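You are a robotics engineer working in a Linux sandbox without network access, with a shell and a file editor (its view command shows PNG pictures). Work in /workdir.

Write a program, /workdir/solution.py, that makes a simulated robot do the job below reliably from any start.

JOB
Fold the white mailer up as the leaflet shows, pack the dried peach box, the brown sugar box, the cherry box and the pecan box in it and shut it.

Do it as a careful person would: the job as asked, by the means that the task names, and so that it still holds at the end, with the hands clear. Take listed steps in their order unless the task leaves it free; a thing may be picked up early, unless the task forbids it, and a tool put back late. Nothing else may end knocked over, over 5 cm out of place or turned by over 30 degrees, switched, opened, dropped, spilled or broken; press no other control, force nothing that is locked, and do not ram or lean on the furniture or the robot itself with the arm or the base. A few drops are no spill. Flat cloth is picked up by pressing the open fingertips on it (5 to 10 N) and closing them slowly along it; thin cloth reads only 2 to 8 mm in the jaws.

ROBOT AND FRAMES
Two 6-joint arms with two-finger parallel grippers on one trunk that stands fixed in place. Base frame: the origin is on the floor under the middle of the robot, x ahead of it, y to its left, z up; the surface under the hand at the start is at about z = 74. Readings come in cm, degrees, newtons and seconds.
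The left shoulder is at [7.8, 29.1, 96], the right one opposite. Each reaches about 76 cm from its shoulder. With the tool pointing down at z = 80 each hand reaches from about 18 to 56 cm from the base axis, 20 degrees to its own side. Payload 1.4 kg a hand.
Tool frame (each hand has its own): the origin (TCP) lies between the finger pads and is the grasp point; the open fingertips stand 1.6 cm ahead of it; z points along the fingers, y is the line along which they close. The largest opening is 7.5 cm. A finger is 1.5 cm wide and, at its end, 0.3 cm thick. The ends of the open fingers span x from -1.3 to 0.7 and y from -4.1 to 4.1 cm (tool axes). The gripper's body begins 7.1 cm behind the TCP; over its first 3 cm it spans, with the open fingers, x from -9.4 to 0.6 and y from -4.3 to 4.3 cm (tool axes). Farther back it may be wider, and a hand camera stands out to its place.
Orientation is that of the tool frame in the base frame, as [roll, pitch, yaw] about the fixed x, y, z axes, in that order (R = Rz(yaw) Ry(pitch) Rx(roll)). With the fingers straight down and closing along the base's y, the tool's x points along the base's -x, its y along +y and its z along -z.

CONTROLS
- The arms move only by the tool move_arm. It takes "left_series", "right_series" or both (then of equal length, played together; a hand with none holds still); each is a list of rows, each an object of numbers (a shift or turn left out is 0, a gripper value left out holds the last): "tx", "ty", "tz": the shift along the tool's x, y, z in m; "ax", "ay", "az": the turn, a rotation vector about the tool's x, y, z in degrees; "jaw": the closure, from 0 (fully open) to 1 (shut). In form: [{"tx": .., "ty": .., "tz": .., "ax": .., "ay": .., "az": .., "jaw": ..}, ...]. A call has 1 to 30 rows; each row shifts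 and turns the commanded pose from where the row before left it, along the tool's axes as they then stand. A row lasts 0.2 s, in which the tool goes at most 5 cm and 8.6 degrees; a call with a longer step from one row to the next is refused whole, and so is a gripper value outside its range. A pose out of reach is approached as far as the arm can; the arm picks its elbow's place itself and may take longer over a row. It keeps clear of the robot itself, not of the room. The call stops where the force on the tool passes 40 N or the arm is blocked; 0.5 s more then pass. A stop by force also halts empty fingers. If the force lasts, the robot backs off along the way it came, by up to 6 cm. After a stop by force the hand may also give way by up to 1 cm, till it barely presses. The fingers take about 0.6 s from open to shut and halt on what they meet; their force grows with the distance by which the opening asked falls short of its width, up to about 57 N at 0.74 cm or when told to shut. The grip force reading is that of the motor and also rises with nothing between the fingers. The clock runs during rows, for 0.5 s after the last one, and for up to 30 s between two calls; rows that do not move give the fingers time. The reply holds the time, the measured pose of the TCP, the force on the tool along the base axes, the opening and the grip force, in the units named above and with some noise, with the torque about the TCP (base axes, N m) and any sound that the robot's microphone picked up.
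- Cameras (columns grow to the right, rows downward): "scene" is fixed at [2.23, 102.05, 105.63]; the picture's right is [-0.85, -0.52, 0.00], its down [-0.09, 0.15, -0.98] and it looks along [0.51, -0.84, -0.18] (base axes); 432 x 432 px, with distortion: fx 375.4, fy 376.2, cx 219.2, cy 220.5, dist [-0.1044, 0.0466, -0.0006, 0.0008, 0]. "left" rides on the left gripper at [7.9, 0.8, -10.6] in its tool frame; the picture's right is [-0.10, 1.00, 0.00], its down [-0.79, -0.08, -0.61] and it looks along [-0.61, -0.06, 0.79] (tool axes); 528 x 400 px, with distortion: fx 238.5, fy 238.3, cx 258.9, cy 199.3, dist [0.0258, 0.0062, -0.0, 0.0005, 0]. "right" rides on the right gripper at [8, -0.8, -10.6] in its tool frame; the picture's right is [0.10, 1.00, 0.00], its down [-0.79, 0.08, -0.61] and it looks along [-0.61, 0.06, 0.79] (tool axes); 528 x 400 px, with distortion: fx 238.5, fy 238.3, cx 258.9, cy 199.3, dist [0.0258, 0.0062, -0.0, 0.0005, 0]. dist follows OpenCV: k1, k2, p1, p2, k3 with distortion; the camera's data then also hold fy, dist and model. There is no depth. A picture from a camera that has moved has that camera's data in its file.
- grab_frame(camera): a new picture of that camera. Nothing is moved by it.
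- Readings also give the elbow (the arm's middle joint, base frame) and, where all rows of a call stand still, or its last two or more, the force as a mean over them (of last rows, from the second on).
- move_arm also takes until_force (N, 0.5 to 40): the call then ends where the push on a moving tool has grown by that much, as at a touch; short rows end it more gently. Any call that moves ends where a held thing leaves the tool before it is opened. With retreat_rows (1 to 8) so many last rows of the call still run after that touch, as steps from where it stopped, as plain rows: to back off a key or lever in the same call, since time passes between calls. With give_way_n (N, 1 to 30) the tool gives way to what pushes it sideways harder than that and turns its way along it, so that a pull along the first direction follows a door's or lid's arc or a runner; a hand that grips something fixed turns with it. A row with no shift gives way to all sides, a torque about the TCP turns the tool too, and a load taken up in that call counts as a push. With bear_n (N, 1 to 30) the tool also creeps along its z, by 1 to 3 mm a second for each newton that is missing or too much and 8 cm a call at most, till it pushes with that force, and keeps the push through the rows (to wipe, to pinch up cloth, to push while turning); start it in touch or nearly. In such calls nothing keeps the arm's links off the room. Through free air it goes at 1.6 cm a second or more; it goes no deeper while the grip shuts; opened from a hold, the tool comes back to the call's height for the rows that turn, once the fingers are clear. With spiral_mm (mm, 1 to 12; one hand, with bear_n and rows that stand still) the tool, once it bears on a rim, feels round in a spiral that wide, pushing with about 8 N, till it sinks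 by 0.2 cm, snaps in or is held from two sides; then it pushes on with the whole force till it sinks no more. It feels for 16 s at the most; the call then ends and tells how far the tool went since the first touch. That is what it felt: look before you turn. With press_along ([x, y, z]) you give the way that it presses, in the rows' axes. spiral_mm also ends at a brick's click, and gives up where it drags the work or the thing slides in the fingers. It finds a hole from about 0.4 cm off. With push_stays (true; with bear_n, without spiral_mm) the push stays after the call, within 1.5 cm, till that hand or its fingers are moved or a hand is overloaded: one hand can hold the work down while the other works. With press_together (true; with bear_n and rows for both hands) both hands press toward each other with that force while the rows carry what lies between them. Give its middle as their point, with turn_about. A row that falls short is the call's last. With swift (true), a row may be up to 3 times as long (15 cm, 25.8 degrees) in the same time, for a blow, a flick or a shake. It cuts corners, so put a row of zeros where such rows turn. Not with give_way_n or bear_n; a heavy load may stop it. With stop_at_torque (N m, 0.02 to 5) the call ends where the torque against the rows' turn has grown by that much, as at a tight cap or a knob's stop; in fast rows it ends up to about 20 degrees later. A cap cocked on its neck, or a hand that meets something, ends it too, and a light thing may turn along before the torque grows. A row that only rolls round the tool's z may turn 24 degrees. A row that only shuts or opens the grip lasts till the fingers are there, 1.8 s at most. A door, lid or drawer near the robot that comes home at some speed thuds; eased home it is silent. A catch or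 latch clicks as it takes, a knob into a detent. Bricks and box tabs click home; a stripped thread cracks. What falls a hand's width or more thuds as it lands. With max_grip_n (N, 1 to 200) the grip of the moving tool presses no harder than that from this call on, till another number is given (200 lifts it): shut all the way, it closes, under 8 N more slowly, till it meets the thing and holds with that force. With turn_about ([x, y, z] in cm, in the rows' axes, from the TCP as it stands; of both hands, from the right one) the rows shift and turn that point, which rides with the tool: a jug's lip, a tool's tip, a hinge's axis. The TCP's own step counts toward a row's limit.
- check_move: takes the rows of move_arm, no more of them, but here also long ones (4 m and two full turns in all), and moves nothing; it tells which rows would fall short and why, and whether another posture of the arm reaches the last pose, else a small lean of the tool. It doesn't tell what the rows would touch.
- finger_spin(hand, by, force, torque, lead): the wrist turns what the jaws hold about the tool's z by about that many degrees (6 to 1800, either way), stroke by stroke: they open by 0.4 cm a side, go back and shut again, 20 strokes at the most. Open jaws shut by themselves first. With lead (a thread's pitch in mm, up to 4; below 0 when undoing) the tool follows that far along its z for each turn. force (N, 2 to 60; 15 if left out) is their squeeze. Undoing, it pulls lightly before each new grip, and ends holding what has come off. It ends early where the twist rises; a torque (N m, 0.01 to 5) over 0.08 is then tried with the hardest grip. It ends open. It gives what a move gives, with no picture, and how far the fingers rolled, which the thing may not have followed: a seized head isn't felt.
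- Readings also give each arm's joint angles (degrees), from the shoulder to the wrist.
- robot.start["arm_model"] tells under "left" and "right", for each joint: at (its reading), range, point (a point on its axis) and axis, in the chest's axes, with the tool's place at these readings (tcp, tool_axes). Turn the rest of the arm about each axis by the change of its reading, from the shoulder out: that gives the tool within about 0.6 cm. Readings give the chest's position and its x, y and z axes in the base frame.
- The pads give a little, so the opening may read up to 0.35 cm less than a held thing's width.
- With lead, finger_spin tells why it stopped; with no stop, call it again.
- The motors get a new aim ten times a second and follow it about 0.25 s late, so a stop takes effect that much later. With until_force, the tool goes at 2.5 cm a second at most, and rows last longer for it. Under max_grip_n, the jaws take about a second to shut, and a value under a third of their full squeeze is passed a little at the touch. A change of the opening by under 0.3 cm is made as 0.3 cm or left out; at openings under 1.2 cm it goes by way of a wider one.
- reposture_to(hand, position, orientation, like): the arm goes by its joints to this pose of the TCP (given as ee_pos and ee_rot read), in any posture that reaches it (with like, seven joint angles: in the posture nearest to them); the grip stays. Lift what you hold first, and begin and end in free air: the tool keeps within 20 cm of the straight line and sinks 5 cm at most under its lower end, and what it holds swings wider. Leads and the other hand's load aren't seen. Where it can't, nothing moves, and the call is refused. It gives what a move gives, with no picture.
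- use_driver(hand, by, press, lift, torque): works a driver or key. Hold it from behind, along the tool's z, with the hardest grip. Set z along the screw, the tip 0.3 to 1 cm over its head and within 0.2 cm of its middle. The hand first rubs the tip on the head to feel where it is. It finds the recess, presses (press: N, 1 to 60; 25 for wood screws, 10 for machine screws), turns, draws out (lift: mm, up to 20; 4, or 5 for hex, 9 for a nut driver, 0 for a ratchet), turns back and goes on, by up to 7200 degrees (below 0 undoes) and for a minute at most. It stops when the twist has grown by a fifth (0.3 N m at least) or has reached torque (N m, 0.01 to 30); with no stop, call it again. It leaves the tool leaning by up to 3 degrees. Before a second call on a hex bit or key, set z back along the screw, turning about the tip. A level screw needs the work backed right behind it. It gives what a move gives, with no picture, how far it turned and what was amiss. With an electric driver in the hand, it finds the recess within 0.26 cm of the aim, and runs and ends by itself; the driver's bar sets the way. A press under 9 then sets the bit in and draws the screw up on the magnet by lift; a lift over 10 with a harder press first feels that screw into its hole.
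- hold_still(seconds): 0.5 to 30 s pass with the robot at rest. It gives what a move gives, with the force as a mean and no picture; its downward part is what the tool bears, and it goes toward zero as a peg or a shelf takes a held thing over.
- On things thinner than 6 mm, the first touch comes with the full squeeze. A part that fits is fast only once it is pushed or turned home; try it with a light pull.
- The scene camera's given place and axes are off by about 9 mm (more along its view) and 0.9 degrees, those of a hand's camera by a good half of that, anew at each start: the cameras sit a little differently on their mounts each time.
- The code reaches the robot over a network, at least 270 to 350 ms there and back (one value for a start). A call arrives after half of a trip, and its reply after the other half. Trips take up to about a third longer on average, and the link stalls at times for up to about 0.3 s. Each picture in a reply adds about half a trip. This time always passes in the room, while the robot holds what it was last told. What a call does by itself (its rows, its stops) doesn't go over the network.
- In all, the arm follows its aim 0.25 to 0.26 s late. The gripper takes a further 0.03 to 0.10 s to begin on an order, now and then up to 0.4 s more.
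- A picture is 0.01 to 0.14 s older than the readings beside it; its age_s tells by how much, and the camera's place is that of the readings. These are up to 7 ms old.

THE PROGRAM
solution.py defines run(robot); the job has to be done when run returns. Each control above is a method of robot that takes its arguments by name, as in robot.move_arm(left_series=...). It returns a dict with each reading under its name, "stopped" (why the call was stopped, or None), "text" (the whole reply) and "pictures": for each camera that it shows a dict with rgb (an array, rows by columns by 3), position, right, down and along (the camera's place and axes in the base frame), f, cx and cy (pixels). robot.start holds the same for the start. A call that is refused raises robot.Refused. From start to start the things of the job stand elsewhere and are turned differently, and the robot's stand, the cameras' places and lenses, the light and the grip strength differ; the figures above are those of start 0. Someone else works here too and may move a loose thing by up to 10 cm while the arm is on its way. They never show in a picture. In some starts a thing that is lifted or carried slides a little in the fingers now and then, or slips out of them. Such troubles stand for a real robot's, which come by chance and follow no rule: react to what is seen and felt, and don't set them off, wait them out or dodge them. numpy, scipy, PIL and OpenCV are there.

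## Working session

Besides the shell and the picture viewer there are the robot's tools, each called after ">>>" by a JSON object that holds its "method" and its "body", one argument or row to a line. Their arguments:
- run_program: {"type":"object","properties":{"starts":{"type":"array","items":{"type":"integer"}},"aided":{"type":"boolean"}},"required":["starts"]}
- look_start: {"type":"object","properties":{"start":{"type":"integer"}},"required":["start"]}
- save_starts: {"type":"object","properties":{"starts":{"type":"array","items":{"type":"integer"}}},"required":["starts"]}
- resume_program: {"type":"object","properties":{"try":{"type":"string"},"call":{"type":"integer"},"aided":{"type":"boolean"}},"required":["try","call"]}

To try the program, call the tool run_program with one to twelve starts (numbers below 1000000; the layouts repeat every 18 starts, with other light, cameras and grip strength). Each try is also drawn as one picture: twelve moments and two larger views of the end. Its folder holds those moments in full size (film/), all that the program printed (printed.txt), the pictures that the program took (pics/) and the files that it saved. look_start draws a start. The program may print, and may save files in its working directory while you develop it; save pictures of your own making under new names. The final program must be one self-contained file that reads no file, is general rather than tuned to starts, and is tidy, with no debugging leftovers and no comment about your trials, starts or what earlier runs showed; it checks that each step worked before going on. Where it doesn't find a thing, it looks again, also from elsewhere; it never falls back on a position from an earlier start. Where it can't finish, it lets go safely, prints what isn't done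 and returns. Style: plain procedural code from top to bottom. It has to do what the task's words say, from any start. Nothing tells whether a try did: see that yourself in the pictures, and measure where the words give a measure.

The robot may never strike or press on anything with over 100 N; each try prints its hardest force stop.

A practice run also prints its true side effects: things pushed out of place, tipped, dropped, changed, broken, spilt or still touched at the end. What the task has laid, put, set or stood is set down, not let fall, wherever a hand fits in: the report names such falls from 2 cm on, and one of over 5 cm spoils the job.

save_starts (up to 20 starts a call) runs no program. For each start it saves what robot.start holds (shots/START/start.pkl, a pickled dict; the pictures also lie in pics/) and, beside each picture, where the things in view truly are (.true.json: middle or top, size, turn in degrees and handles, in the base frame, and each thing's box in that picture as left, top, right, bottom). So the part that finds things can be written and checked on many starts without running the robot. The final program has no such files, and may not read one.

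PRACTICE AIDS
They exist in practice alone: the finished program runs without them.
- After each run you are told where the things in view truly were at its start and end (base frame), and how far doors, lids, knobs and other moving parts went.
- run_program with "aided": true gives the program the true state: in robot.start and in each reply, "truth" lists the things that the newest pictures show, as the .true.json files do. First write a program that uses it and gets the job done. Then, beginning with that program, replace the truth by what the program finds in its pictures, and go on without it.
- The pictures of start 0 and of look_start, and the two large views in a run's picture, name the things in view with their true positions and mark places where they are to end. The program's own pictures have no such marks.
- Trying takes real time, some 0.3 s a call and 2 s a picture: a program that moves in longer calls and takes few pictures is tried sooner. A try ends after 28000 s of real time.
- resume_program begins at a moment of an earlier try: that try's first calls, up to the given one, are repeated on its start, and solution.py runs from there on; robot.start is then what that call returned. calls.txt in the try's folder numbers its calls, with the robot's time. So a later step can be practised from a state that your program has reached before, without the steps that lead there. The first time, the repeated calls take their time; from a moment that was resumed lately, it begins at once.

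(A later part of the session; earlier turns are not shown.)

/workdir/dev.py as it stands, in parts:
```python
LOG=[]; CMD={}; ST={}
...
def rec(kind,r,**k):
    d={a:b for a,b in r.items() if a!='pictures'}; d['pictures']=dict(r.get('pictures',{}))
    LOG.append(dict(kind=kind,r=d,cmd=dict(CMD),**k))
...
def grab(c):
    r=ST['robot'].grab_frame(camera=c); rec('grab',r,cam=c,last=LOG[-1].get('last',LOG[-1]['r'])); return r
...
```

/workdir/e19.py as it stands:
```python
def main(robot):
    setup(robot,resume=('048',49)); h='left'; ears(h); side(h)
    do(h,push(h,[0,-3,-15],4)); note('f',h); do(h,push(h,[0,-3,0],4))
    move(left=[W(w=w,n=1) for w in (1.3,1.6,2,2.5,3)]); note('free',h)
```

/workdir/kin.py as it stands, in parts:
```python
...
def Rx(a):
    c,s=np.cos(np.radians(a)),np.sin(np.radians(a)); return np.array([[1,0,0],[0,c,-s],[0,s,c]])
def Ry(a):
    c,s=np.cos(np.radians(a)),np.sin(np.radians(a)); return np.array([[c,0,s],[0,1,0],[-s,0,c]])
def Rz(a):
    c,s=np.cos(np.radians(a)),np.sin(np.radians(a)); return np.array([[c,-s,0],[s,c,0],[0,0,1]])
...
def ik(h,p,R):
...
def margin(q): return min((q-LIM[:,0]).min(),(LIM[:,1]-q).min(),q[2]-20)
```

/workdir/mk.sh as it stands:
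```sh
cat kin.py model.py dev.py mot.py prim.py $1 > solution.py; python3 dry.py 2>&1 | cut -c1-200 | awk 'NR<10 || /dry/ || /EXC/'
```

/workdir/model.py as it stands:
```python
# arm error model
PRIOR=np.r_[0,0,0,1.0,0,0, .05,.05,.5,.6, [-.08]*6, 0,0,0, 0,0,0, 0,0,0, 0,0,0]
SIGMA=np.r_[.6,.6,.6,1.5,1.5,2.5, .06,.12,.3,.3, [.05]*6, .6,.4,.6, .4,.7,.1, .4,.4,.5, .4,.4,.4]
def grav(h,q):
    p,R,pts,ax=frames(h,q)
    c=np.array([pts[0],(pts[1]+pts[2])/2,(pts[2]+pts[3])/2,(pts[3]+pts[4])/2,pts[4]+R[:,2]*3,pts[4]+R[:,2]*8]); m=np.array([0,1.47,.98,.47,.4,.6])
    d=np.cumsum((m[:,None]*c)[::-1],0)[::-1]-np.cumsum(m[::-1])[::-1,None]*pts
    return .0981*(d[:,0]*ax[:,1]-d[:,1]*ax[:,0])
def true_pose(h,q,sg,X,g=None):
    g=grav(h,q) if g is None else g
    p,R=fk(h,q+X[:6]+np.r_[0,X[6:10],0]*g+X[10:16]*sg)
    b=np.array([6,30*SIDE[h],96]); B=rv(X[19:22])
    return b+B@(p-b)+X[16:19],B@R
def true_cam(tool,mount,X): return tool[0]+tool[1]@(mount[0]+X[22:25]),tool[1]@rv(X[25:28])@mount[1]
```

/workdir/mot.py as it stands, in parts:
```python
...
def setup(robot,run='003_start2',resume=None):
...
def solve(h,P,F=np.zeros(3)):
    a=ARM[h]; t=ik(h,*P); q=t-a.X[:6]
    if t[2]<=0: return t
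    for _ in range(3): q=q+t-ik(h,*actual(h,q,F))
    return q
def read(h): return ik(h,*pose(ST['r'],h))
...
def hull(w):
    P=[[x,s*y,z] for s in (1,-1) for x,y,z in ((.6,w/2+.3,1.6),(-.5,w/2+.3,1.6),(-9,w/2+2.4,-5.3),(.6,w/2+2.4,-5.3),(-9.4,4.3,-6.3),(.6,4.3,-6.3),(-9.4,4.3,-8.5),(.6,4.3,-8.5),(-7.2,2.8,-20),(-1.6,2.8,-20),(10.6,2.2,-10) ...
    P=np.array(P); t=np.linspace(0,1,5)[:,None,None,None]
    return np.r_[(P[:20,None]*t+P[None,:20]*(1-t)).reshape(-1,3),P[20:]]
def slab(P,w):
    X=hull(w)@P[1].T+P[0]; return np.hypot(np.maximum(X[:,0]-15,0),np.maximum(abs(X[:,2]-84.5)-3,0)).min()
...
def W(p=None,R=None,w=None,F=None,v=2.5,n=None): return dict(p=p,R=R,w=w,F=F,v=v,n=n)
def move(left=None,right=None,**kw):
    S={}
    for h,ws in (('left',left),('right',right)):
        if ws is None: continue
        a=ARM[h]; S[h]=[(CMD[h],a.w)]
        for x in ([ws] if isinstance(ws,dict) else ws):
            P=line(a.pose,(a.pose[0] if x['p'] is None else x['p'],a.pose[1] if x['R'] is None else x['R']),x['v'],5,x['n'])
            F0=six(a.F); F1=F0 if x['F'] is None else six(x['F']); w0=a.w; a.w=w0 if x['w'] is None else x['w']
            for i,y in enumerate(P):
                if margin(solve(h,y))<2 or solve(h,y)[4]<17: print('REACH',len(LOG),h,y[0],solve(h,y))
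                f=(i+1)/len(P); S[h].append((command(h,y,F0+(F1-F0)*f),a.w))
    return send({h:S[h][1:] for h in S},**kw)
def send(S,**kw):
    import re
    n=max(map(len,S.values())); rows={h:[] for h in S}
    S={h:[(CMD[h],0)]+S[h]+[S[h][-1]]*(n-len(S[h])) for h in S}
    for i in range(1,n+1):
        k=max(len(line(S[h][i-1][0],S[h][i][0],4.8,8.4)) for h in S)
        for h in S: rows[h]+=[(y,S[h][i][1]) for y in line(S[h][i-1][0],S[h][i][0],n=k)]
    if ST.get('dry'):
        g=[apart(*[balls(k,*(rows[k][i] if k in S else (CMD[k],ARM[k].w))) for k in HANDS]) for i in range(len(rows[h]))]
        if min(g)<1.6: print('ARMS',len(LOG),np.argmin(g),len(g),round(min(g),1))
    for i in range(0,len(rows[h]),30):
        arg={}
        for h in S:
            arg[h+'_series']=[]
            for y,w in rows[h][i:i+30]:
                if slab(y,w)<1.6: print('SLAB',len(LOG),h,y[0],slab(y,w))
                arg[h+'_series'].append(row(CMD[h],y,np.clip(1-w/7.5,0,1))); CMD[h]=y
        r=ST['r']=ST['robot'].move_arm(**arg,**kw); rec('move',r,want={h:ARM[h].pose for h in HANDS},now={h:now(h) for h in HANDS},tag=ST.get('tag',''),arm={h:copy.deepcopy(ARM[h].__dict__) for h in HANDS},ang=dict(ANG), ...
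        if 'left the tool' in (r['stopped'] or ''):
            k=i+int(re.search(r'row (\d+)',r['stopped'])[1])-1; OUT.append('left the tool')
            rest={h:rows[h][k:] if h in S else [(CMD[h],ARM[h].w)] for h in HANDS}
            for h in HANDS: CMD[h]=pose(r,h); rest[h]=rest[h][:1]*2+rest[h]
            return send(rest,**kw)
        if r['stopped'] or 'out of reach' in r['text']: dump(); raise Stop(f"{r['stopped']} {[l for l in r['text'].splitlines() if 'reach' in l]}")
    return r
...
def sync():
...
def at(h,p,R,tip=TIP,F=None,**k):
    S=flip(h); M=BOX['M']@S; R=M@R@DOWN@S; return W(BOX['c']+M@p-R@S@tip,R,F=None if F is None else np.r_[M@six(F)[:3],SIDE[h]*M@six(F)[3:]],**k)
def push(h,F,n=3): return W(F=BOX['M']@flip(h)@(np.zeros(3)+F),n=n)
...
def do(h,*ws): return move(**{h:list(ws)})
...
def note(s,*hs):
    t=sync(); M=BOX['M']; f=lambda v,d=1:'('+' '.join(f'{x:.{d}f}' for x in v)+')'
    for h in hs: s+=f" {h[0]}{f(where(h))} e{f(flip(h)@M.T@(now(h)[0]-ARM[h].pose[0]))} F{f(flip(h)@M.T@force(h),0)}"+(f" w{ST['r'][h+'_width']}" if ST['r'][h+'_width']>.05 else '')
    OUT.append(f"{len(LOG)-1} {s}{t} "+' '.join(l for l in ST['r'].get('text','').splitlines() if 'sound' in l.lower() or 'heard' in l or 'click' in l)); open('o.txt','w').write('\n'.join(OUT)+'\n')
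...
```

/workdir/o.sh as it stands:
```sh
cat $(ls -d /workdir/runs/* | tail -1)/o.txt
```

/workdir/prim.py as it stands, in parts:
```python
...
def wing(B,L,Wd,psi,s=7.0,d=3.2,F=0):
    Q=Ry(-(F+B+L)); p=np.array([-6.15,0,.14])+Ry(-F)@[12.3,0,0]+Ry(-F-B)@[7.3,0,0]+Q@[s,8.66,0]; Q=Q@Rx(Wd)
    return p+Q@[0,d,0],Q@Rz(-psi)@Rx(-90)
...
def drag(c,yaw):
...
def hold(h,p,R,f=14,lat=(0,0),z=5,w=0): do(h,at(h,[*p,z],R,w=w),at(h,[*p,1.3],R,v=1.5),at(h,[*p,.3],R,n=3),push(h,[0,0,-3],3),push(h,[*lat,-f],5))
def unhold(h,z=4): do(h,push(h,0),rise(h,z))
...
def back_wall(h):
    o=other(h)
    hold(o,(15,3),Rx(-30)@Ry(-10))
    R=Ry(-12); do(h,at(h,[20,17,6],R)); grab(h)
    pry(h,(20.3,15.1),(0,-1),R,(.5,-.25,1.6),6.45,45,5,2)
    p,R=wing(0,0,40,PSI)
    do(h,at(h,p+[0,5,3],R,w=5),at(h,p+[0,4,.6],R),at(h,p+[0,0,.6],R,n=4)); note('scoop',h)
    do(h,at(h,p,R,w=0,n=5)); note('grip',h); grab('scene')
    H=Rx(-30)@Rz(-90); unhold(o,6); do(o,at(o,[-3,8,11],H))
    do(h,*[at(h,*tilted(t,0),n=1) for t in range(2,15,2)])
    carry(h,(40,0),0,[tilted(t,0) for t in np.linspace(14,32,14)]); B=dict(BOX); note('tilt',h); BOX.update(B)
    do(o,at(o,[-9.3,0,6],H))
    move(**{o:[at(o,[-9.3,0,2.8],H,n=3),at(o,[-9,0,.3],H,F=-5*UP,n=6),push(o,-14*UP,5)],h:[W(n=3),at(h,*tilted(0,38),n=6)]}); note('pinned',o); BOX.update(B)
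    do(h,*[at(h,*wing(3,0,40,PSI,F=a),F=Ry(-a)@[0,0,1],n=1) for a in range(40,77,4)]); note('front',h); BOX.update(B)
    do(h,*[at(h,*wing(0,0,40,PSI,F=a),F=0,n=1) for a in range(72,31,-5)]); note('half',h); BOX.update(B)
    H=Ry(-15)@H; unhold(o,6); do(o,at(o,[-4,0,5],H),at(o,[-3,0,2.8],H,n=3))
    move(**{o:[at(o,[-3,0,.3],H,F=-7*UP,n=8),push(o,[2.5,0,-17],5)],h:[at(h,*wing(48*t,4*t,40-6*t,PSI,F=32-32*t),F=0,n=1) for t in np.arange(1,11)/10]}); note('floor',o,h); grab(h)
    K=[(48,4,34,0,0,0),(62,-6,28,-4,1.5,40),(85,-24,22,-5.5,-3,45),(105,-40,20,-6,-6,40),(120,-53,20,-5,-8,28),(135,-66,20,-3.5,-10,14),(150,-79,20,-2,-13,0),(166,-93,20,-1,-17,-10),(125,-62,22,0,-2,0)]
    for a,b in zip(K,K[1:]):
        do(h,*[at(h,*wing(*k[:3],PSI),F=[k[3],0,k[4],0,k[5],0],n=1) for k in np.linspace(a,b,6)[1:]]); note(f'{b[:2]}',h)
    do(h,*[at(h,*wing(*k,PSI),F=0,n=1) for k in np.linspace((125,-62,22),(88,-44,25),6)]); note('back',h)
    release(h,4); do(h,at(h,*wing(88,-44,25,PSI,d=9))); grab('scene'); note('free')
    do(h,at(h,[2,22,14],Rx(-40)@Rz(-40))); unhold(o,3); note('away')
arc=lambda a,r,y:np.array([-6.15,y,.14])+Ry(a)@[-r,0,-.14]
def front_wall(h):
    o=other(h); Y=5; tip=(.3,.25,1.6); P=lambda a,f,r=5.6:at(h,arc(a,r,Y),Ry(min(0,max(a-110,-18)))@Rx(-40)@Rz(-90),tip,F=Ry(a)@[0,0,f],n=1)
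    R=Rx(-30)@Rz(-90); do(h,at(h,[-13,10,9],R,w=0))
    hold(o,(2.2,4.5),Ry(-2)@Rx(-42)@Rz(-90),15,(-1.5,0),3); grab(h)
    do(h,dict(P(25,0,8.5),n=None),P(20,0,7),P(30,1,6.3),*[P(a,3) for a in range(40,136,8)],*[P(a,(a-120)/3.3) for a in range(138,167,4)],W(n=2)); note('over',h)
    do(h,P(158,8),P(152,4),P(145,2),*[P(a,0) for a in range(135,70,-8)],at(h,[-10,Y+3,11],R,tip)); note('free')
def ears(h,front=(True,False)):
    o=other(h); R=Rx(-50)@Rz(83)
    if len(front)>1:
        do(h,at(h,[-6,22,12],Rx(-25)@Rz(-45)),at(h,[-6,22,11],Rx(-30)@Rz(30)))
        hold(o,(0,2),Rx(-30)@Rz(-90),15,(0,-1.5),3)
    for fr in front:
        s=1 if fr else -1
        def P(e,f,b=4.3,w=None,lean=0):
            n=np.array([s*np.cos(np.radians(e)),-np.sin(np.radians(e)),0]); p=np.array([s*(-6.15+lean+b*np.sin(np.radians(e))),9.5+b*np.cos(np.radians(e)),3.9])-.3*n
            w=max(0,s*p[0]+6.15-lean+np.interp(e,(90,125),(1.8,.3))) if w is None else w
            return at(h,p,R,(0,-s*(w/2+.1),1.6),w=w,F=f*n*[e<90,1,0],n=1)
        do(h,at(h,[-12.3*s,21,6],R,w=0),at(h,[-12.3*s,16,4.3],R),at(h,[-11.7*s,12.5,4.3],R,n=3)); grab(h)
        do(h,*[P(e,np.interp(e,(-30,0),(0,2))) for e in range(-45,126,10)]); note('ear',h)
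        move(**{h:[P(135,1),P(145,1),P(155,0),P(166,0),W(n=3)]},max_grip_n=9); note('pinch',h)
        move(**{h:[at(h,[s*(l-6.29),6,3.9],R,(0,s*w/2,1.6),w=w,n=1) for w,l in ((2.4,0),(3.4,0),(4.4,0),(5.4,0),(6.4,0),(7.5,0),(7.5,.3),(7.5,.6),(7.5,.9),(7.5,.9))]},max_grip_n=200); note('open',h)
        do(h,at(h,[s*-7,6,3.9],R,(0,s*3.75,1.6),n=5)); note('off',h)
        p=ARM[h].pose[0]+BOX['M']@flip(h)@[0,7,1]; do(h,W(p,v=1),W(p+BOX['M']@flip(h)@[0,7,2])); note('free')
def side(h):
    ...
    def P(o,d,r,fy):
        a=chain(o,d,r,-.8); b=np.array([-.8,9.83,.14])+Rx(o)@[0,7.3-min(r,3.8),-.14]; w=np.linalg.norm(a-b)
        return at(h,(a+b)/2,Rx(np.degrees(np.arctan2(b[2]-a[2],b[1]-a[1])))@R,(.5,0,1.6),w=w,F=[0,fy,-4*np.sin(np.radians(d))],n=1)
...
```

```bash
cd /workdir; cat > e17.py <<'E'
def main(robot):
    setup(robot,resume=('038',47)); h='left'; grab(h); sync()
    Y=4; tip=(.3,.25,1.6); P=lambda a,f,r=5.6:at(h,arc(a,r,Y),Ry(min(0,max(a-110,-18)))@Rx(-40)@Rz(-90),tip,F=Ry(a)@[0,0,f],n=1)
    do(h,dict(P(25,0,8.5),n=None),P(20,0,7),P(30,1,6.3),P(40,3))
    for T in (0,0,0,3,10,30,90):
        do(h,*[P(a,3) for a in range(48,130,8)],P(135,4),W(n=1)); note('over')
        for t in [30]*(T//30)+[T%30]*(T%30>0): robot.hold_still(seconds=t)
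        do(h,*[P(a,0) for a in range(125,45,-8)]); note(f'free {T}')
E
sh mk.sh e17.py
```

```text
dry ok 64
```

>>> {"method": "resume_program", "body": {
  "try": "038_start2",
  "call": 47,
  "aided": true
}}

```text
start 2: the program ran to its end; ended at 310 s after 22 calls; force stops 0; side effects: gift is still touched; gift front is still touched; picture: runs/055_start2/film.png
truly, at the start (base frame, cm): white mailer middle [39.0, 1.5, 74.1], turned -98.0 degrees; dried peach box middle [56.1, 38.4, 75.2], turned -106.0 degrees; white mailer inside top [39.4, 1.5, 74.3], turned -98.0 degrees; brown sugar box middle [49.1, -33.2, 75.2], turned 78.0 degrees; cherry box middle [35.1, 34.0, 75.0], turned 117.0 degrees; pecan box middle [29.1, -28.4, 75.0], turned 1.0 degrees; white mailer left front ear middle [31.1, 15.0, 74.1], turned to -0.0 degrees (shut 90.0, open 0.0); white mailer right front ear middle [27.8, -9.3, 74.1], turned to -0.0 degrees (shut 90.0, open 0.0); white mailer left outer wall middle [40.9, 14.9, 74.1], turned to 0.0 degrees (shut 90.0, open 0.0); white mailer left wall top middle [41.4, 18.8, 74.1], turned to 0.0 degrees (shut 90.0, open 0.0); white mailer front wall middle [29.4, 2.8, 74.1], turned to 0.0 degrees (shut 90.0, open 0.0); white mailer left inner wall middle [41.9, 22.7, 74.1], turned to 0.0 degrees (shut 90.0, open 0.0); white mailer right outer wall middle [37.2, -11.9, 74.1], turned to -0.0 degrees (shut 90.0, open 0.0); white mailer right wall top middle [36.7, -15.8, 74.1], turned to 0.0 degrees (shut 90.0, open 0.0); white mailer right inner wall middle [36.2, -19.7, 74.1], turned to 0.0 degrees (shut 90.0, open 0.0); white mailer left back ear middle [50.3, 12.4, 74.1], turned to 0.0 degrees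 (shut 90.0, open 0.0)
truly, at the end (base frame, cm): white mailer middle [41.0, -0.1, 74.1], turned -90.0 degrees; dried peach box middle [56.1, 38.4, 75.2], turned -106.0 degrees; white mailer inside top [41.4, -0.1, 74.3], turned -90.0 degrees; brown sugar box middle [49.1, -33.2, 75.2], turned 78.0 degrees; cherry box middle [35.1, 34.0, 75.0], turned 117.0 degrees; pecan box middle [29.0, -29.1, 75.0], turned -3.0 degrees; white mailer front wall middle [32.5, 0.0, 76.9], turned to 50.1 degrees (shut 90.0, open 0.0); white mailer back wall middle [48.9, -0.1, 77.4], turned to 61.9 degrees (shut 90.0, open 0.0); white mailer left front ear middle [32.6, 12.2, 76.8], turned to -0.8 degrees (shut 90.0, open 0.0); white mailer right outer wall middle [41.0, -13.6, 74.2], turned to 0.0 degrees (shut 90.0, open 0.0); white mailer right back ear middle [49.2, -12.3, 77.0], turned to -8.9 degrees (shut 90.0, open 0.0); white mailer right wall top middle [41.0, -17.5, 74.2], turned to -0.1 degrees (shut 90.0, open 0.0); white mailer right front ear middle [32.6, -12.3, 76.8], turned to -0.8 degrees (shut 90.0, open 0.0); white mailer left outer wall middle [41.0, 13.4, 74.2], turned to 0.0 degrees (shut 90.0, open 0.0); white mailer lid middle [55.8, -0.1, 83.5], turned to -32.9 degrees (shut 90.0, open 0.0); white mailer right lid wing middle [55.8, -11.5, 83.5], turned to 0.1 degrees (shut 90.0, open 0.0)
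truly, parts that move: white mailer left front ear turns from 90 (shut) to 0 (open) degrees: -0 at the start, -9.1 to -0 on the way, -0.8 at the end; white mailer right front ear turns from 90 (shut) to 0 (open) degrees: -0 at the start, -9.1 to 1 on the way, -0.8 at the end; white mailer left outer wall turns from 90 (shut) to 0 (open) degrees: 0 at the start, 0 to 0 on the way, 0 at the end; white mailer left wall top turns from 90 (shut) to 0 (open) degrees: 0 at the start, -0.1 to 0 on the way, -0.1 at the end; white mailer front wall turns from 90 (shut) to 0 (open) degrees: 0 at the start, 0 to 139.4 on the way, 50.1 at the end; white mailer left inner wall turns from 90 (shut) to 0 (open) degrees: 0 at the start, 0 to 0 on the way, 0 at the end; white mailer right outer wall turns from 90 (shut) to 0 (open) degrees: -0 at the start, -0 to -0 on the way, 0 at the end; white mailer right wall top turns from 90 (shut) to 0 (open) degrees: 0 at the start, -0.1 to 0 on the way, -0.1 at the end
```

```bash
cd /workdir; sh o.sh
```

```text
50 over F=136 lfe=-3 rfe=-3 
51 free 0 F=70 lfe=-1 rfe=-1 
52 over F=137 lfe=-4 rfe=-4 
53 free 0 F=75 lfe=-1 rfe=-1 
54 over F=138 lfe=-6 rfe=-6 
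55 free 0 F=78 lfe=-1 rfe=-1 
56 over F=138 lfe=-5 rfe=-5 
57 free 3 F=81 lfe=-1 rfe=-1 
58 over F=138 lfe=-6 rfe=-6 
59 free 10 F=83 lfe=-1 rfe=-1 
60 over 
61 free 30 F=50 
62 over F=66 
63 free 90 F=50 
```

```bash
cd /workdir; cat > pan.py <<'E'
# panel: parent, hinge point in the flat blank, fold axis, outline
def mirror(P): return P+[(x,-y) for x,y in P[::-1]]
def across(P): return P+[(-x,y) for x,y in P[::-1]]
PAN={'floor':(None,(0,0),(1,0),mirror([(-6.15,9.83),(6.15,9.83)])),
 'F':('floor',(-6.15,0),(0,1),mirror([(-13.43,1),(-13.43,9.5),(-6.15,9.5)])+[(-12.7,-.7),(-12.43,0),(-12.7,.7)]),
 'B':('floor',(6.15,0),(0,-1),mirror([(6.15,9.5),(13.45,9.5)])),
 'L':('B',(13.45,0),(0,-1),mirror([(13.45,8.8),(25.45,8.8)])),
 'T':('L',(25.45,0),(0,-1),mirror([(25.45,8.27),(29.82,8.27),(30.97,7.96),(31.81,7.12),(32.12,5.97)]))}
for k_,s_ in (('l',1),('r',-1)):
    m_=lambda P:[(x,s_*y) for x,y in P]; ear_=[(6.4,9.5),(6.4,14.85),(6.8,15.22),(11.65,15.22),(13.03,12.75),(13.2,9.5)]
    PAN[k_+'fe']=('F',(0,9.5*s_),(s_,0),m_([(-x,y) for x,y in ear_]))
    PAN[k_+'be']=('B',(0,9.5*s_),(s_,0),m_(ear_))
    PAN[k_+'O']=('floor',(0,9.83*s_),(s_,0),m_(across([(6.29,9.83),(6.29,17.13)])))
    PAN[k_+'t']=(k_+'O',(0,17.13*s_),(s_,0),m_(across([(6.1,17.13),(5.87,17.82)])))
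    PAN[k_+'I']=(k_+'t',(0,17.82*s_),(s_,0),m_(across([(5.87,17.82),(5.6,24.88),(4.3,24.88),(4.2,25.2),(2.2,25.2),(2.1,24.88)])))
    PAN[k_+'W']=('L',(0,8.66*s_),(s_,0),m_([(13.75,8.66),(13.85,9.8),(14.25,10.9),(15,12),(16,13.05),(17.2,14.1),(18.7,15.11),(22.5,15.11),(24.75,8.66)]))
def placed(ang):
    T={None:(np.array([0,0,.14]),np.eye(3))}
    for k,(par,o,ax,P) in PAN.items():
        o=np.array([*o,0.]); Q=(Rx(ax[0]*ang.get(k,0)) if ax[0] else Ry(ax[1]*ang.get(k,0))); p,R=T[par]; T[k]=p+R@(o-Q@o),R@Q
    return T
def samples(k,d=.5):
    P=np.array(PAN[k][3],np.float32); lo,hi=P.min(0),P.max(0)
    G=[(x,y) for x in np.arange(lo[0],hi[0],d) for y in np.arange(lo[1],hi[1],d) if cv2.pointPolygonTest(P,(float(x),float(y)),False)>=0]
    E=[a+(b-a)*t for a,b in zip(P,np.roll(P,-1,0)) for t in np.arange(0,1,d/np.linalg.norm(b-a))]
    return np.c_[np.array(G+E),np.zeros(len(G+E))]
SAMP={}
def boxd(X,lo,hi):
    d=np.maximum(np.array(lo)-X,X-hi); return np.linalg.norm(np.maximum(d,0),axis=1)+np.minimum(d.max(1),0)
def hand_dist(X,w):
    x,y,z=X.T; y=abs(y); t=1.6-z
    D={'fin':np.max([x-.6,(-.5-1.29*t-x)/1.63,-9.2-x,w/2-y,(y-w/2-.23-.3*t)/1.04,-t,t-7.9],0),'body':boxd(X,[-9.4,-4.3,-8.5],[.6,4.3,-6.3]),
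       'wr':boxd(X,[-7.4,-3,-20],[-1.4,3,-8.5]),'cam':boxd(X,[7.2,-2.2,-13],[10.2,2.2,-10]),'rod':boxd(X,[-2,-1.2,-12.5],[8,1.2,-10.5])}
    return D
def clear(x,w,ang,skip=(),lim=1):
    if not SAMP: SAMP.update({k:samples(k) for k in PAN})
    T=placed(ang); out=[]
    for k in PAN:
        X=((SAMP[k]@T[k][1].T+T[k][0])@BOX['M'].T+BOX['c']-x['p'])@x['R']
        for n,d in hand_dist(X,w).items():
            if d.min()-.14<lim and not(k in skip and n=='fin'): out.append(f'{n}-{k}:{d.min()-.14:.1f}')
    return ' '.join(out)
def chk(h,x,w=0,ang=None,skip=()):
    q=ik(h,x['p'],x['R']); z=(hull(w)@x['R'].T+x['p'])[:,2].min()-74
    return f"{q.round(0).astype(int)} m{margin(q):.0f} z{z:.1f} s{slab((x['p'],x['R']),w):.0f} "+(clear(x,w,ang,skip) if ang else '')
E
cat > t3.py <<'E'
exec(''.join(open(f).read() for f in ('kin.py','model.py','dev.py','mot.py','prim.py','pan.py')))
h='left'; BOX.update(c=np.array([40,0,74.]),M=np.eye(3))
ang=dict(B=92,L=-48,lW=22,F=90,lfe=85,lbe=90)
for nm,R in (('50/83',Rx(-50)@Rz(83)),('55/90',Rx(-55)@Rz(90)),('pitch',Ry(-10)@Rx(-53)@Rz(90)),('yaw',Rz(8)@Rx(-55)@Rz(88))):
    print(nm)
    for p,w in (((12.3,16,4.3),0),((11.7,12.5,4.3),0),((5,9.5,3.9),6),((5.6,5.5,3.9),1.6),((2.5,6,3.9),7.5)):
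        print('  ',chk(h,at(h,p,R),w,ang,('lbe','B')))
E
python3 t3.py
```

```text
50/83
   [-3 65 70 49 40 78] m38 z1.7 s33 
   [ 1 62 76 41 40 84] m34 z1.7 s32 
   [  5  51 102  21  40  91] m27 z1.0 s25 fin-lI:0.5
   [ 11  51 101  15  41 100] m18 z1.2 s26 fin-L:0.0 fin-lO:0.6 fin-lt:0.7 fin-lW:-0.2 body-lW:-0.6 rod-lW:0.7
   [ 11  47 111   9  41 100] m18 z0.9 s21 fin-L:-0.0 fin-lfe:-0.8 fin-lO:0.4 fin-lt:0.3 fin-lI:0.5 fin-lW:-0.3 body-lW:-0.6
55/90
   [-4 67 71 49 35 83] m33 z0.9 s33 
   [ 0 63 78 39 35 90] m28 z0.9 s32 
   [  4  52 104  17  35  98] m20 z0.5 s25 fin-lO:0.9 fin-lt:0.7 fin-lI:-0.1 body-lI:0.5
   [ 10  53 103  10  36 107] m11 z0.5 s26 fin-L:0.4 fin-lO:-0.0 body-lO:0.5 fin-lt:0.4 body-lt:0.5 fin-lI:0.8 body-lI:0.6 fin-lW:0.2 body-lW:0.2 rod-lW:0.7
   [ 10  49 113   4  36 107] m11 z0.5 s21 fin-L:0.6 fin-lfe:-0.8 fin-lO:-0.0 body-lO:0.8 fin-lt:0.1 body-lt:0.5 fin-lI:0.5 body-lI:0.5 fin-lW:0.4 body-lW:0.5
pitch
   [-4 61 82 32 36 83] m34 z0.8 s32 
   [ 0 58 88 23 37 91] m27 z0.8 s31 
   [  5  49 111   3  38  98] m20 z-0.0 s24 fin-lO:0.4 fin-lt:0.3 fin-lI:-0.4 body-lI:0.2
   [ 11  50 110  -3  40 107] m11 z0.4 s25 fin-L:0.0 fin-lO:-0.1 body-lO:0.3 fin-lt:0.2 body-lt:0.2 fin-lI:0.6 body-lI:0.4 fin-lW:-0.2 body-lW:-0.2
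   [ 11  46 119  -9  40 107] m11 z-0.2 s21 fin-L:-0.1 fin-lfe:-0.8 fin-lO:-0.5 body-lO:0.7 fin-lt:-0.4 body-lt:0.2 fin-lI:-0.0 body-lI:0.2 fin-lW:-0.4 body-lW:0.3
yaw
   [-4 59 86 29 35 94] m24 z0.8 s32 
   [  0  57  92  19  36 102] m16 z0.8 s31 body-lI:0.9
   [  5  48 115  -1  37 110] m8 z0.3 s24 fin-lO:0.5 fin-lt:0.3 fin-lI:-0.1 body-lI:0.3
   [ 11  49 114  -8  39 119] m-1 z0.4 s25 fin-L:0.3 fin-lO:-0.1 body-lO:0.3 fin-lt:0.4 body-lt:0.4 fin-lI:0.8 body-lI:0.6 fin-lW:0.1 body-lW:0.2
   [ 11  46 122 -14  39 119] m-1 z0.3 s21 fin-L:0.7 fin-lfe:-1.0 fin-lO:-0.1 body-lO:0.4 fin-lt:0.1 body-lt:0.4 fin-lI:0.4 body-lI:0.4 fin-lW:0.5 body-lW:0.8
```

```bash
cd /workdir; cat >> mot.py <<'E'
def wait(t):
    r=ST['r']=ST['robot'].hold_still(seconds=t); rec('wait',r)
E
python3 - <<'E'
s=open('prim.py').read()
s=s.replace("note(f'{b[:2]}',h)\n","note(f'{b[:2]}',h)\n        if b[0]==166: wait(20)\n")
s=s.replace("(88,-44,25)","(96,-52,25)").replace("wing(88,-44,25","wing(96,-52,25")
s=s.replace("W(n=2)); note('over',h)","W(n=2)); note('over',h); wait(12); note('waited',h)")
s=s.replace("[s*(l-6.29),6,3.9]","[s*(l-6.29),6.7,3.9]").replace("((2.4,0),(3.4,0),(4.4,0),(5.4,0),(6.4,0),(7.5,0),(7.5,.3),(7.5,.6),(7.5,.9),(7.5,.9))","((2.4,0),(3.4,0),(4.4,0),(5.4,0),(6.3,0),(6.3,.3),(6.3,.3))")
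s=s.replace("        do(h,at(h,[s*-7,6,3.9],R,(0,s*3.75,1.6),n=5)); note('off',h)\n","        do(h,at(h,[s*-6.6,7,3.9],R,(0,s*3.15,1.6),n=3)); note('off',h)\n")
open('prim.py','w').write(s)
E
cat > e18.py <<'E'
def main(robot):
    setup(robot); grab('scene'); sync()
    drag((28.5,0),0); back_wall('left'); front_wall('left'); unhold('right',3); ears('left'); side('left'); h='left'
    do(h,push(h,[0,-3,-15],4)); note('f',h); do(h,push(h,[0,-3,0],4))
    move(left=[W(w=w,n=1) for w in (1.3,1.6,2,2.5,3)]); note('free',h)
E
sed -i 's/prim.py \$1/pan.py prim.py $1/' mk.sh; sh mk.sh e18.py
```

```text
dry ok 90
```

>>> {"method": "run_program", "body": {
  "starts": [2],
  "aided": true
}}

```text
start 2: the program ran to its end; ended at 257 s after 90 calls; force stops 0; side effects: gift is still touched; gift right dust is still touched; picture: runs/056_start2/film.png
truly, at the start (base frame, cm): white mailer middle [39.0, 1.5, 74.1], turned -98.0 degrees; dried peach box middle [56.1, 38.4, 75.2], turned -106.0 degrees; white mailer inside top [39.4, 1.5, 74.3], turned -98.0 degrees; brown sugar box middle [49.1, -33.2, 75.2], turned 78.0 degrees; cherry box middle [35.1, 34.0, 75.0], turned 117.0 degrees; pecan box middle [29.1, -28.4, 75.0], turned 1.0 degrees; white mailer left front ear middle [31.1, 15.0, 74.1], turned to -0.0 degrees (shut 90.0, open 0.0); white mailer right front ear middle [27.8, -9.3, 74.1], turned to -0.0 degrees (shut 90.0, open 0.0); white mailer left outer wall middle [40.9, 14.9, 74.1], turned to 0.0 degrees (shut 90.0, open 0.0); white mailer left wall top middle [41.4, 18.8, 74.1], turned to 0.0 degrees (shut 90.0, open 0.0); white mailer front wall middle [29.4, 2.8, 74.1], turned to 0.0 degrees (shut 90.0, open 0.0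); white mailer left inner wall middle [41.9, 22.7, 74.1], turned to 0.0 degrees (shut 90.0, open 0.0); white mailer right outer wall middle [37.2, -11.9, 74.1], turned to -0.0 degrees (shut 90.0, open 0.0); white mailer right wall top middle [36.7, -15.8, 74.1], turned to 0.0 degrees (shut 90.0, open 0.0); white mailer right inner wall middle [36.2, -19.7, 74.1], turned to 0.0 degrees (shut 90.0, open 0.0); white mailer left back ear middle [50.3, 12.4, 74.1], turned to 0.0 degrees (shut 90.0, open 0.0)
truly, at the end (base frame, cm): white mailer middle [45.8, -2.6, 74.1], turned -131.0 degrees; dried peach box middle [56.1, 38.4, 75.2], turned -106.0 degrees; white mailer inside top [46.1, -2.8, 74.3], turned -131.0 degrees; brown sugar box middle [49.1, -33.2, 75.2], turned 78.0 degrees; cherry box middle [35.1, 34.0, 75.0], turned 117.0 degrees; pecan box middle [29.1, -28.4, 75.0], turned 1.0 degrees; white mailer front wall middle [40.7, 1.8, 77.7], turned to 81.4 degrees (shut 90.0, open 0.0); white mailer left outer wall middle [54.6, 7.7, 74.2], turned to 0.0 degrees (shut 90.0, open 0.0); white mailer back wall middle [50.8, -6.9, 77.8], turned to 82.6 degrees (shut 90.0, open 0.0); white mailer left front ear middle [48.5, 11.3, 77.6], turned to -6.7 degrees (shut 90.0, open 0.0); white mailer left back ear middle [59.7, 0.5, 77.4], turned to -45.0 degrees (shut 90.0, open 0.0); white mailer right outer wall middle [37.0, -12.8, 74.2], turned to 0.2 degrees (shut 90.0, open 0.0); white mailer left wall top middle [57.2, 10.7, 74.2], turned to -0.1 degrees (shut 90.0, open 0.0); white mailer right front ear middle [31.8, -6.0, 77.4], turned to -36.8 degrees (shut 90.0, open 0.0); white mailer right back ear middle [44.8, -16.8, 77.4], turned to -44.6 degrees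 (shut 90.0, open 0.0); white mailer left lid wing middle [61.8, -1.5, 85.7], turned to 20.9 degrees (shut 90.0, open 0.0)
truly, parts that move: white mailer left front ear turns from 90 (shut) to 0 (open) degrees: -0 at the start, -77.7 to 10.1 on the way, -6.7 at the end; white mailer right front ear turns from 90 (shut) to 0 (open) degrees: -0 at the start, -77.7 to 4.5 on the way, -36.8 at the end; white mailer left outer wall turns from 90 (shut) to 0 (open) degrees: 0 at the start, -2 to 1.7 on the way, 0 at the end; white mailer left wall top turns from 90 (shut) to 0 (open) degrees: 0 at the start, -0.1 to 1.6 on the way, -0.1 at the end; white mailer front wall turns from 90 (shut) to 0 (open) degrees: 0 at the start, 0 to 161.1 on the way, 81.4 at the end; white mailer left inner wall turns from 90 (shut) to 0 (open) degrees: 0 at the start, 0 to 0.3 on the way, 0.1 at the end; white mailer right outer wall turns from 90 (shut) to 0 (open) degrees: -0 at the start, -0 to 1.9 on the way, 0.2 at the end; white mailer right wall top turns from 90 (shut) to 0 (open) degrees: 0 at the start, -0.1 to 0.4 on the way, 0.4 at the end
03]
REACH 78 left [57.9  12.31 84.31] [  9.42  80.94 -62.19  91.81  50.47 -28.81]
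REACH 78 left [57.3  11.62 84.96] [ 10.34  80.03 -57.    91.48  51.09 -27.53]
REACH 78 left [56.67 10.9  85.53] [ 11.32  79.2  -51.74  91.07  51.72 -26.2 ]
REACH 78 left [56.01 10.15 86.  ] [ 12.36  78.44 -46.46  90.58  52.39 -24.83]
REACH 79 left [55.67  9.75 86.09] [ 13.29  77.84 -41.16  89.42  54.27 -23.59]
REACH 79 left [55.32  9.36 86.12] [ 14.25  77.31 -35.99  88.28  56.19 -22.42]
REACH 79 left [54.98  8.96 86.1 ] [ 15.24  76.87 -30.97  87.16  58.16 -21.3 ]
REACH 79 left [54.65  8.58 86.02] [ 16.24  76.5  -26.11  86.07  60.17 -20.25]
REACH 79 left [54.33  8.21 85.88] [ 17.26  76.21 -21.44  84.99  62.21 -19.27]
REACH 79 left [54.02  7.86 85.7 ] [ 18.27  76.   -16.95  83.93  64.29 -18.36]
REACH 80 left [53.61  7.38 85.37] [ 18.52  76.49 -15.58  83.77  63.1  -17.93]
REACH 80 left [53.21  6.93 84.99] [ 18.75  77.04 -14.21  83.55  61.89 -17.54]
REACH 80 left [52.84  6.5  84.57] [ 18.95  77.64 -12.89  83.27  60.68 -17.17]
REACH 80 left [52.49  6.09 84.11] [ 19.13  78.3  -11.65  82.94  59.47 -16.84]
REACH 80 left [52.16  5.71 83.62] [ 19.27  79.02 -10.5   82.57  58.25 -16.55]
REACH 80 left [51.85  5.36 83.1 ] [ 19.39  79.78  -9.49  82.18  57.02 -16.3 ]
REACH 81 left [51.75  5.24 82.75] [ 19.2   80.39  -9.85  82.12  55.77 -16.42]
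REACH 81 left [51.65  5.13 82.4 ] [ 19.01  81.01 -10.28  82.07  54.53 -16.56]
REACH 81 left [51.57  5.03 82.05] [ 18.82  81.65 -10.79  82.03  53.28 -16.72]
REACH 81 left [51.49  4.94 81.69] [ 18.62  82.3  -11.4   82.01  52.04 -16.91]
REACH 81 left [51.41  4.86 81.32] [ 18.41  82.96 -12.1   82.    50.8  -17.13]
REACH 81 left [51.35  4.78 80.96] [ 18.2   83.63 -12.9   82.    49.57 -17.39]
REACH 82 left [51.12  4.52 81.09] [ 17.68  84.34 -16.16  83.3   46.01 -18.12]
REACH 82 left [51.07  4.46 81.02] [ 18.02  84.12 -14.32  82.7   47.12 -17.62]
REACH 82 left [51.01  4.39 80.96] [ 18.37  83.92 -12.55  82.13  48.21 -17.15]
REACH 82 left [50.96  4.33 80.9 ] [ 18.71  83.73 -10.87  81.59  49.28 -16.71]
REACH 82 left [50.9   4.27 80.84] [ 19.04  83.55  -9.26  81.08  50.34 -16.3 ]
REACH 83 left [50.91  4.28 80.71] [ 19.46  83.3   -7.22  80.36  52.04 -15.85]
REACH 83 left [50.93  4.3  80.59] [ 19.86  83.09  -5.34  79.7   53.68 -15.46]
REACH 83 left [50.95  4.33 80.47] [ 20.23  82.9   -3.64  79.11  55.25 -15.12]
REACH 83 left [50.99  4.36 80.36] [ 20.58  82.74  -2.11  78.57  56.72 -14.85]
REACH 83 left [51.02  4.41 80.25] [ 20.89  82.6   -0.76  78.1   58.08 -14.62]
```

```bash
cd /workdir; sh o.sh | tail -n +21
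```

```text
36 (166, -93) l(-0.4 11.8 9.0) e(-0.4 0.1 0.1) F(1 -2 -17) w0.2 B=162 L=-88 lbe=-79 rbe=-79 
38 (125, -62) l(3.8 11.7 12.8) e(-0.2 0.1 -0.1) F(-0 0 -1) w0.2 B=124 L=-60 lbe=-45 lW=23 rbe=-45 M[39.9, -0.1, 74.1] 1 t0 
39 back l(9.8 11.7 13.3) e(0.3 0.2 0.1) F(-2 1 0) w0.2 B=88 L=-42 lW=26 
42 free L=-45 lW=21 
44 away 
48 over l(-1.4 4.1 2.6) e(-0.3 -0.5 0.7) F(5 -1 -17) F=160 lfe=-70 rfe=-70 M[40.0, 0.0, 74.1] 1 t0 
49 waited l(-1.4 4.1 2.5) e(-0.2 -0.5 0.6) F(5 -1 -16) F=161 lfe=-78 rfe=-78 
50 free F=96 lfe=-44 rfe=-44 
56 ear l(-7.7 8.2 3.6) e(-1.2 0.9 -0.1) F(5 -13 -6) w3.9 F=119 B=86 lfe=2 lt=1 M[41.1, -0.5, 74.2] -5 t0 
57 pinch l(-8.2 5.1 3.5) e(-0.4 0.1 -0.3) F(1 -1 -0) w1.73 F=101 B=85 L=-46 M[42.3, -1.1, 74.1] -13 t0 
58 open l(-8.3 4.7 4.5) e(-2.2 -0.6 0.2) F(6 -1 -3) w6.22 F=110 B=84 lfe=10 lO=-2 M[44.1, -1.5, 74.2] -25 t1 
59 off l(-8.7 4.9 4.2) e(-1.5 -0.9 0.0) F(4 1 -2) w6.25 F=103 B=83 L=-47 lO=-0 M[45.8, -2.9, 74.2] -38 t0 
60 free F=96 lfe=-3 lt=0 M[46.1, -2.9, 74.1] -41 t0 
63 ear l(-0.1 4.7 6.6) e(-5.0 -2.5 2.6) F(2 -0 -1) w3.98 F=90 lfe=-7 
64 pinch l(-0.1 3.4 5.6) e(-6.2 -2.1 1.7) F(-0 -0 -0) w1.77 
65 open l(-0.2 5.4 5.7) e(-3.7 -1.7 2.2) F(2 0 -1) w6.3 F=81 lO=0 rfe=-37 M[45.9, -2.7, 74.1] -41 t0 
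66 off l(-0.6 5.4 5.0) e(-4.4 -2.1 1.6) F(2 0 -1) w6.3 
67 free 
71 touch4 l(-1.5 20.0 0.9) e(-1.9 -4.9 0.7) F(1 0 4) 
73 load l(-1.2 19.9 0.4) e(0.3 -0.1 0.3) F(-0 -5 -6) 
74 pry l(-2.5 13.2 4.1) e(-1.3 -3.6 -2.5) F(0 -0 0) M[45.9, -2.6, 74.1] -41 t0 
75 free 
76 under l(-5.2 19.6 4.0) e(-5.8 -3.6 3.7) F(-0 -1 -0) 
77 (14, 45, 5.2, 40, -1, 1, 0) l(-3.5 18.2 8.6) e(-3.4 -2.5 2.0) F(1 0 1) 
78 (45, 48, 4.8, 35, -1.5, 0, 0) l(-1.4 13.9 13.6) e(-1.3 -1.6 2.8) F(-1 -0 1) 
79 (75, 52, 4.6, 22, -1.5, -1, 7.5) l(-0.0 11.8 13.8) e(0.1 -0.8 3.5) F(0 0 -0) w7.5 
80 (86, 75, 4.6, 30, -1.5, -2, 7.5) l(0.8 9.6 11.2) e(1.0 0.4 3.4) F(-0 -0 1) w7.5 
81 (88, 92, 4.6, 38, -1.5, -3, 7.5) l(0.3 8.3 7.9) e(0.5 0.0 2.2) F(-0 -0 1) w7.5 
82 (91, 98, 4.2, -4) l(0.6 6.6 8.9) e(0.8 -1.0 3.2) F(0 -1 -1) w6.3 
83 (91, 120, 3.8, -4) l(1.6 6.9 7.8) e(1.8 -1.0 2.9) F(-0 -0 1) w4.72 
84 (91, 145, 3.8, -4) l(-1.3 5.6 2.7) e(-0.9 -2.7 -1.5) F(1 -0 -1) w3.23 rbe=-45 M[45.8, -2.6, 74.1] -41 t0 
85 (91, 165, 3.8, -3.5) l(-1.2 6.2 2.7) e(-0.8 -2.6 -1.2) F(0 0 -0) w1.93 
86 (91, 180, 3.8, -3) l(-0.8 7.3 2.8) e(-0.4 -2.0 -0.9) F(0 -0 1) w1.02 
87 shut l(-0.7 7.4 2.8) e(-0.4 -1.9 -1.0) F(-0 -0 2) 
88 f l(-2.7 6.9 0.4) e(-2.3 -2.4 -3.4) F(-1 -1 -7) 
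90 free l(0.0 7.2 3.5) e(0.4 -2.1 -0.3) F(0 0 -1) w3.0 
```

```bash
cd /workdir; python3 - <<'E'
s=open('prim.py').read()
s=s.replace("hold(o,(0,2),Rx(-30)@Rz(-90),15,(0,-1.5),3)","hold(o,(0,2),Rx(-30)@Rz(-90),15,(0,-1.5),3,7)")
s=s.replace("Rx(-50)@Rz(83)","Rx(-44)@Rz(84)").replace(",3.9]",",3]").replace(",4.3],R",",3.5],R")
open('prim.py','w').write(s)
s=open('mot.py').read()
s=s.replace("print('REACH',len(LOG),h,y[0],solve(h,y))","print('REACH',len(LOG),h,y[0],solve(h,y)); assert ST.get('dry') or margin(solve(h,y))>-3")
s=s.replace("print('SLAB',len(LOG),h,y[0],slab(y,w))","ST.get('dry') and print('SLAB',len(LOG),h,y[0],slab(y,w))")
open('mot.py','w').write(s)
E
sed -i "s/'048',49/'056',51/" e19.py; sh mk.sh e19.py
```

```text
dry ok 91
```

>>> {"method": "resume_program", "body": {
  "try": "056_start2",
  "call": 51,
  "aided": true
}}

```text
start 2: the program ran to its end; ended at 258 s after 42 calls; force stops 0; side effects: gift is still touched; gift left side is still touched; gift left inner is still touched; picture: runs/057_start2/film.png
truly, at the start (base frame, cm): white mailer middle [39.0, 1.5, 74.1], turned -98.0 degrees; dried peach box middle [56.1, 38.4, 75.2], turned -106.0 degrees; white mailer inside top [39.4, 1.5, 74.3], turned -98.0 degrees; brown sugar box middle [49.1, -33.2, 75.2], turned 78.0 degrees; cherry box middle [35.1, 34.0, 75.0], turned 117.0 degrees; pecan box middle [29.1, -28.4, 75.0], turned 1.0 degrees; white mailer left front ear middle [31.1, 15.0, 74.1], turned to -0.0 degrees (shut 90.0, open 0.0); white mailer right front ear middle [27.8, -9.3, 74.1], turned to -0.0 degrees (shut 90.0, open 0.0); white mailer left outer wall middle [40.9, 14.9, 74.1], turned to 0.0 degrees (shut 90.0, open 0.0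); white mailer left wall top middle [41.4, 18.8, 74.1], turned to 0.0 degrees (shut 90.0, open 0.0); white mailer front wall middle [29.4, 2.8, 74.1], turned to 0.0 degrees (shut 90.0, open 0.0); white mailer left inner wall middle [41.9, 22.7, 74.1], turned to 0.0 degrees (shut 90.0, open 0.0); white mailer right outer wall middle [37.2, -11.9, 74.1], turned to -0.0 degrees (shut 90.0, open 0.0); white mailer right wall top middle [36.7, -15.8, 74.1], turned to 0.0 degrees (shut 90.0, open 0.0); white mailer right inner wall middle [36.2, -19.7, 74.1], turned to 0.0 degrees (shut 90.0, open 0.0); white mailer left back ear middle [50.3, 12.4, 74.1], turned to 0.0 degrees (shut 90.0, open 0.0)
truly, at the end (base frame, cm): white mailer middle [40.9, -0.6, 74.1], turned -88.0 degrees; dried peach box middle [56.1, 38.4, 75.2], turned -106.0 degrees; white mailer inside top [41.3, -0.6, 74.3], turned -88.0 degrees; cherry box middle [35.1, 34.0, 75.0], turned 117.0 degrees; pecan box middle [29.1, -28.4, 75.0], turned 1.0 degrees; white mailer left inner wall middle [40.7, 6.9, 78.7], turned to 87.3 degrees (shut 90.0, open 0.0); white mailer left wall top middle [40.6, 9.0, 81.6], turned to 62.6 degrees (shut 90.0, open 0.0); white mailer left outer wall middle [40.6, 9.3, 77.8], turned to 88.9 degrees (shut 90.0, open 0.0); white mailer left front ear middle [36.7, 8.8, 78.0], turned to 89.4 degrees (shut 90.0, open 0.0); white mailer left back ear middle [44.3, 9.0, 77.9], turned to 89.4 degrees (shut 90.0, open 0.0); white mailer front wall middle [34.3, -0.8, 77.7], turned to 82.7 degrees (shut 90.0, open 0.0); white mailer back wall middle [47.4, -0.4, 77.8], turned to 84.4 degrees (shut 90.0, open 0.0); white mailer right outer wall middle [41.3, -14.1, 74.2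], turned to 0.1 degrees (shut 90.0, open 0.0); white mailer right front ear middle [32.7, -12.3, 77.4], turned to -44.1 degrees (shut 90.0, open 0.0); white mailer right back ear middle [49.6, -11.8, 77.5], turned to -44.2 degrees (shut 90.0, open 0.0); white mailer left lid wing middle [52.0, 11.0, 85.4], turned to 21.2 degrees (shut 90.0, open 0.0)
truly, parts that move: white mailer left front ear turns from 90 (shut) to 0 (open) degrees: -0 at the start, -77.7 to 164.8 on the way, 89.4 at the end; white mailer right front ear turns from 90 (shut) to 0 (open) degrees: -0 at the start, -77.7 to 4.5 on the way, -44.1 at the end; white mailer left outer wall turns from 90 (shut) to 0 (open) degrees: 0 at the start, 0 to 91.6 on the way, 88.9 at the end; white mailer left wall top turns from 90 (shut) to 0 (open) degrees: 0 at the start, 0 to 77.7 on the way, 62.6 at the end; white mailer front wall turns from 90 (shut) to 0 (open) degrees: 0 at the start, 0 to 161.1 on the way, 82.7 at the end; white mailer left inner wall turns from 90 (shut) to 0 (open) degrees: 0 at the start, 0 to 98.5 on the way, 87.3 at the end; white mailer right outer wall turns from 90 (shut) to 0 (open) degrees: -0 at the start, -0 to 1.9 on the way, 0.1 at the end; white mailer right wall top turns from 90 (shut) to 0 (open) degrees: 0 at the start, -0.1 to 0.4 on the way, 0.4 at the end
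```

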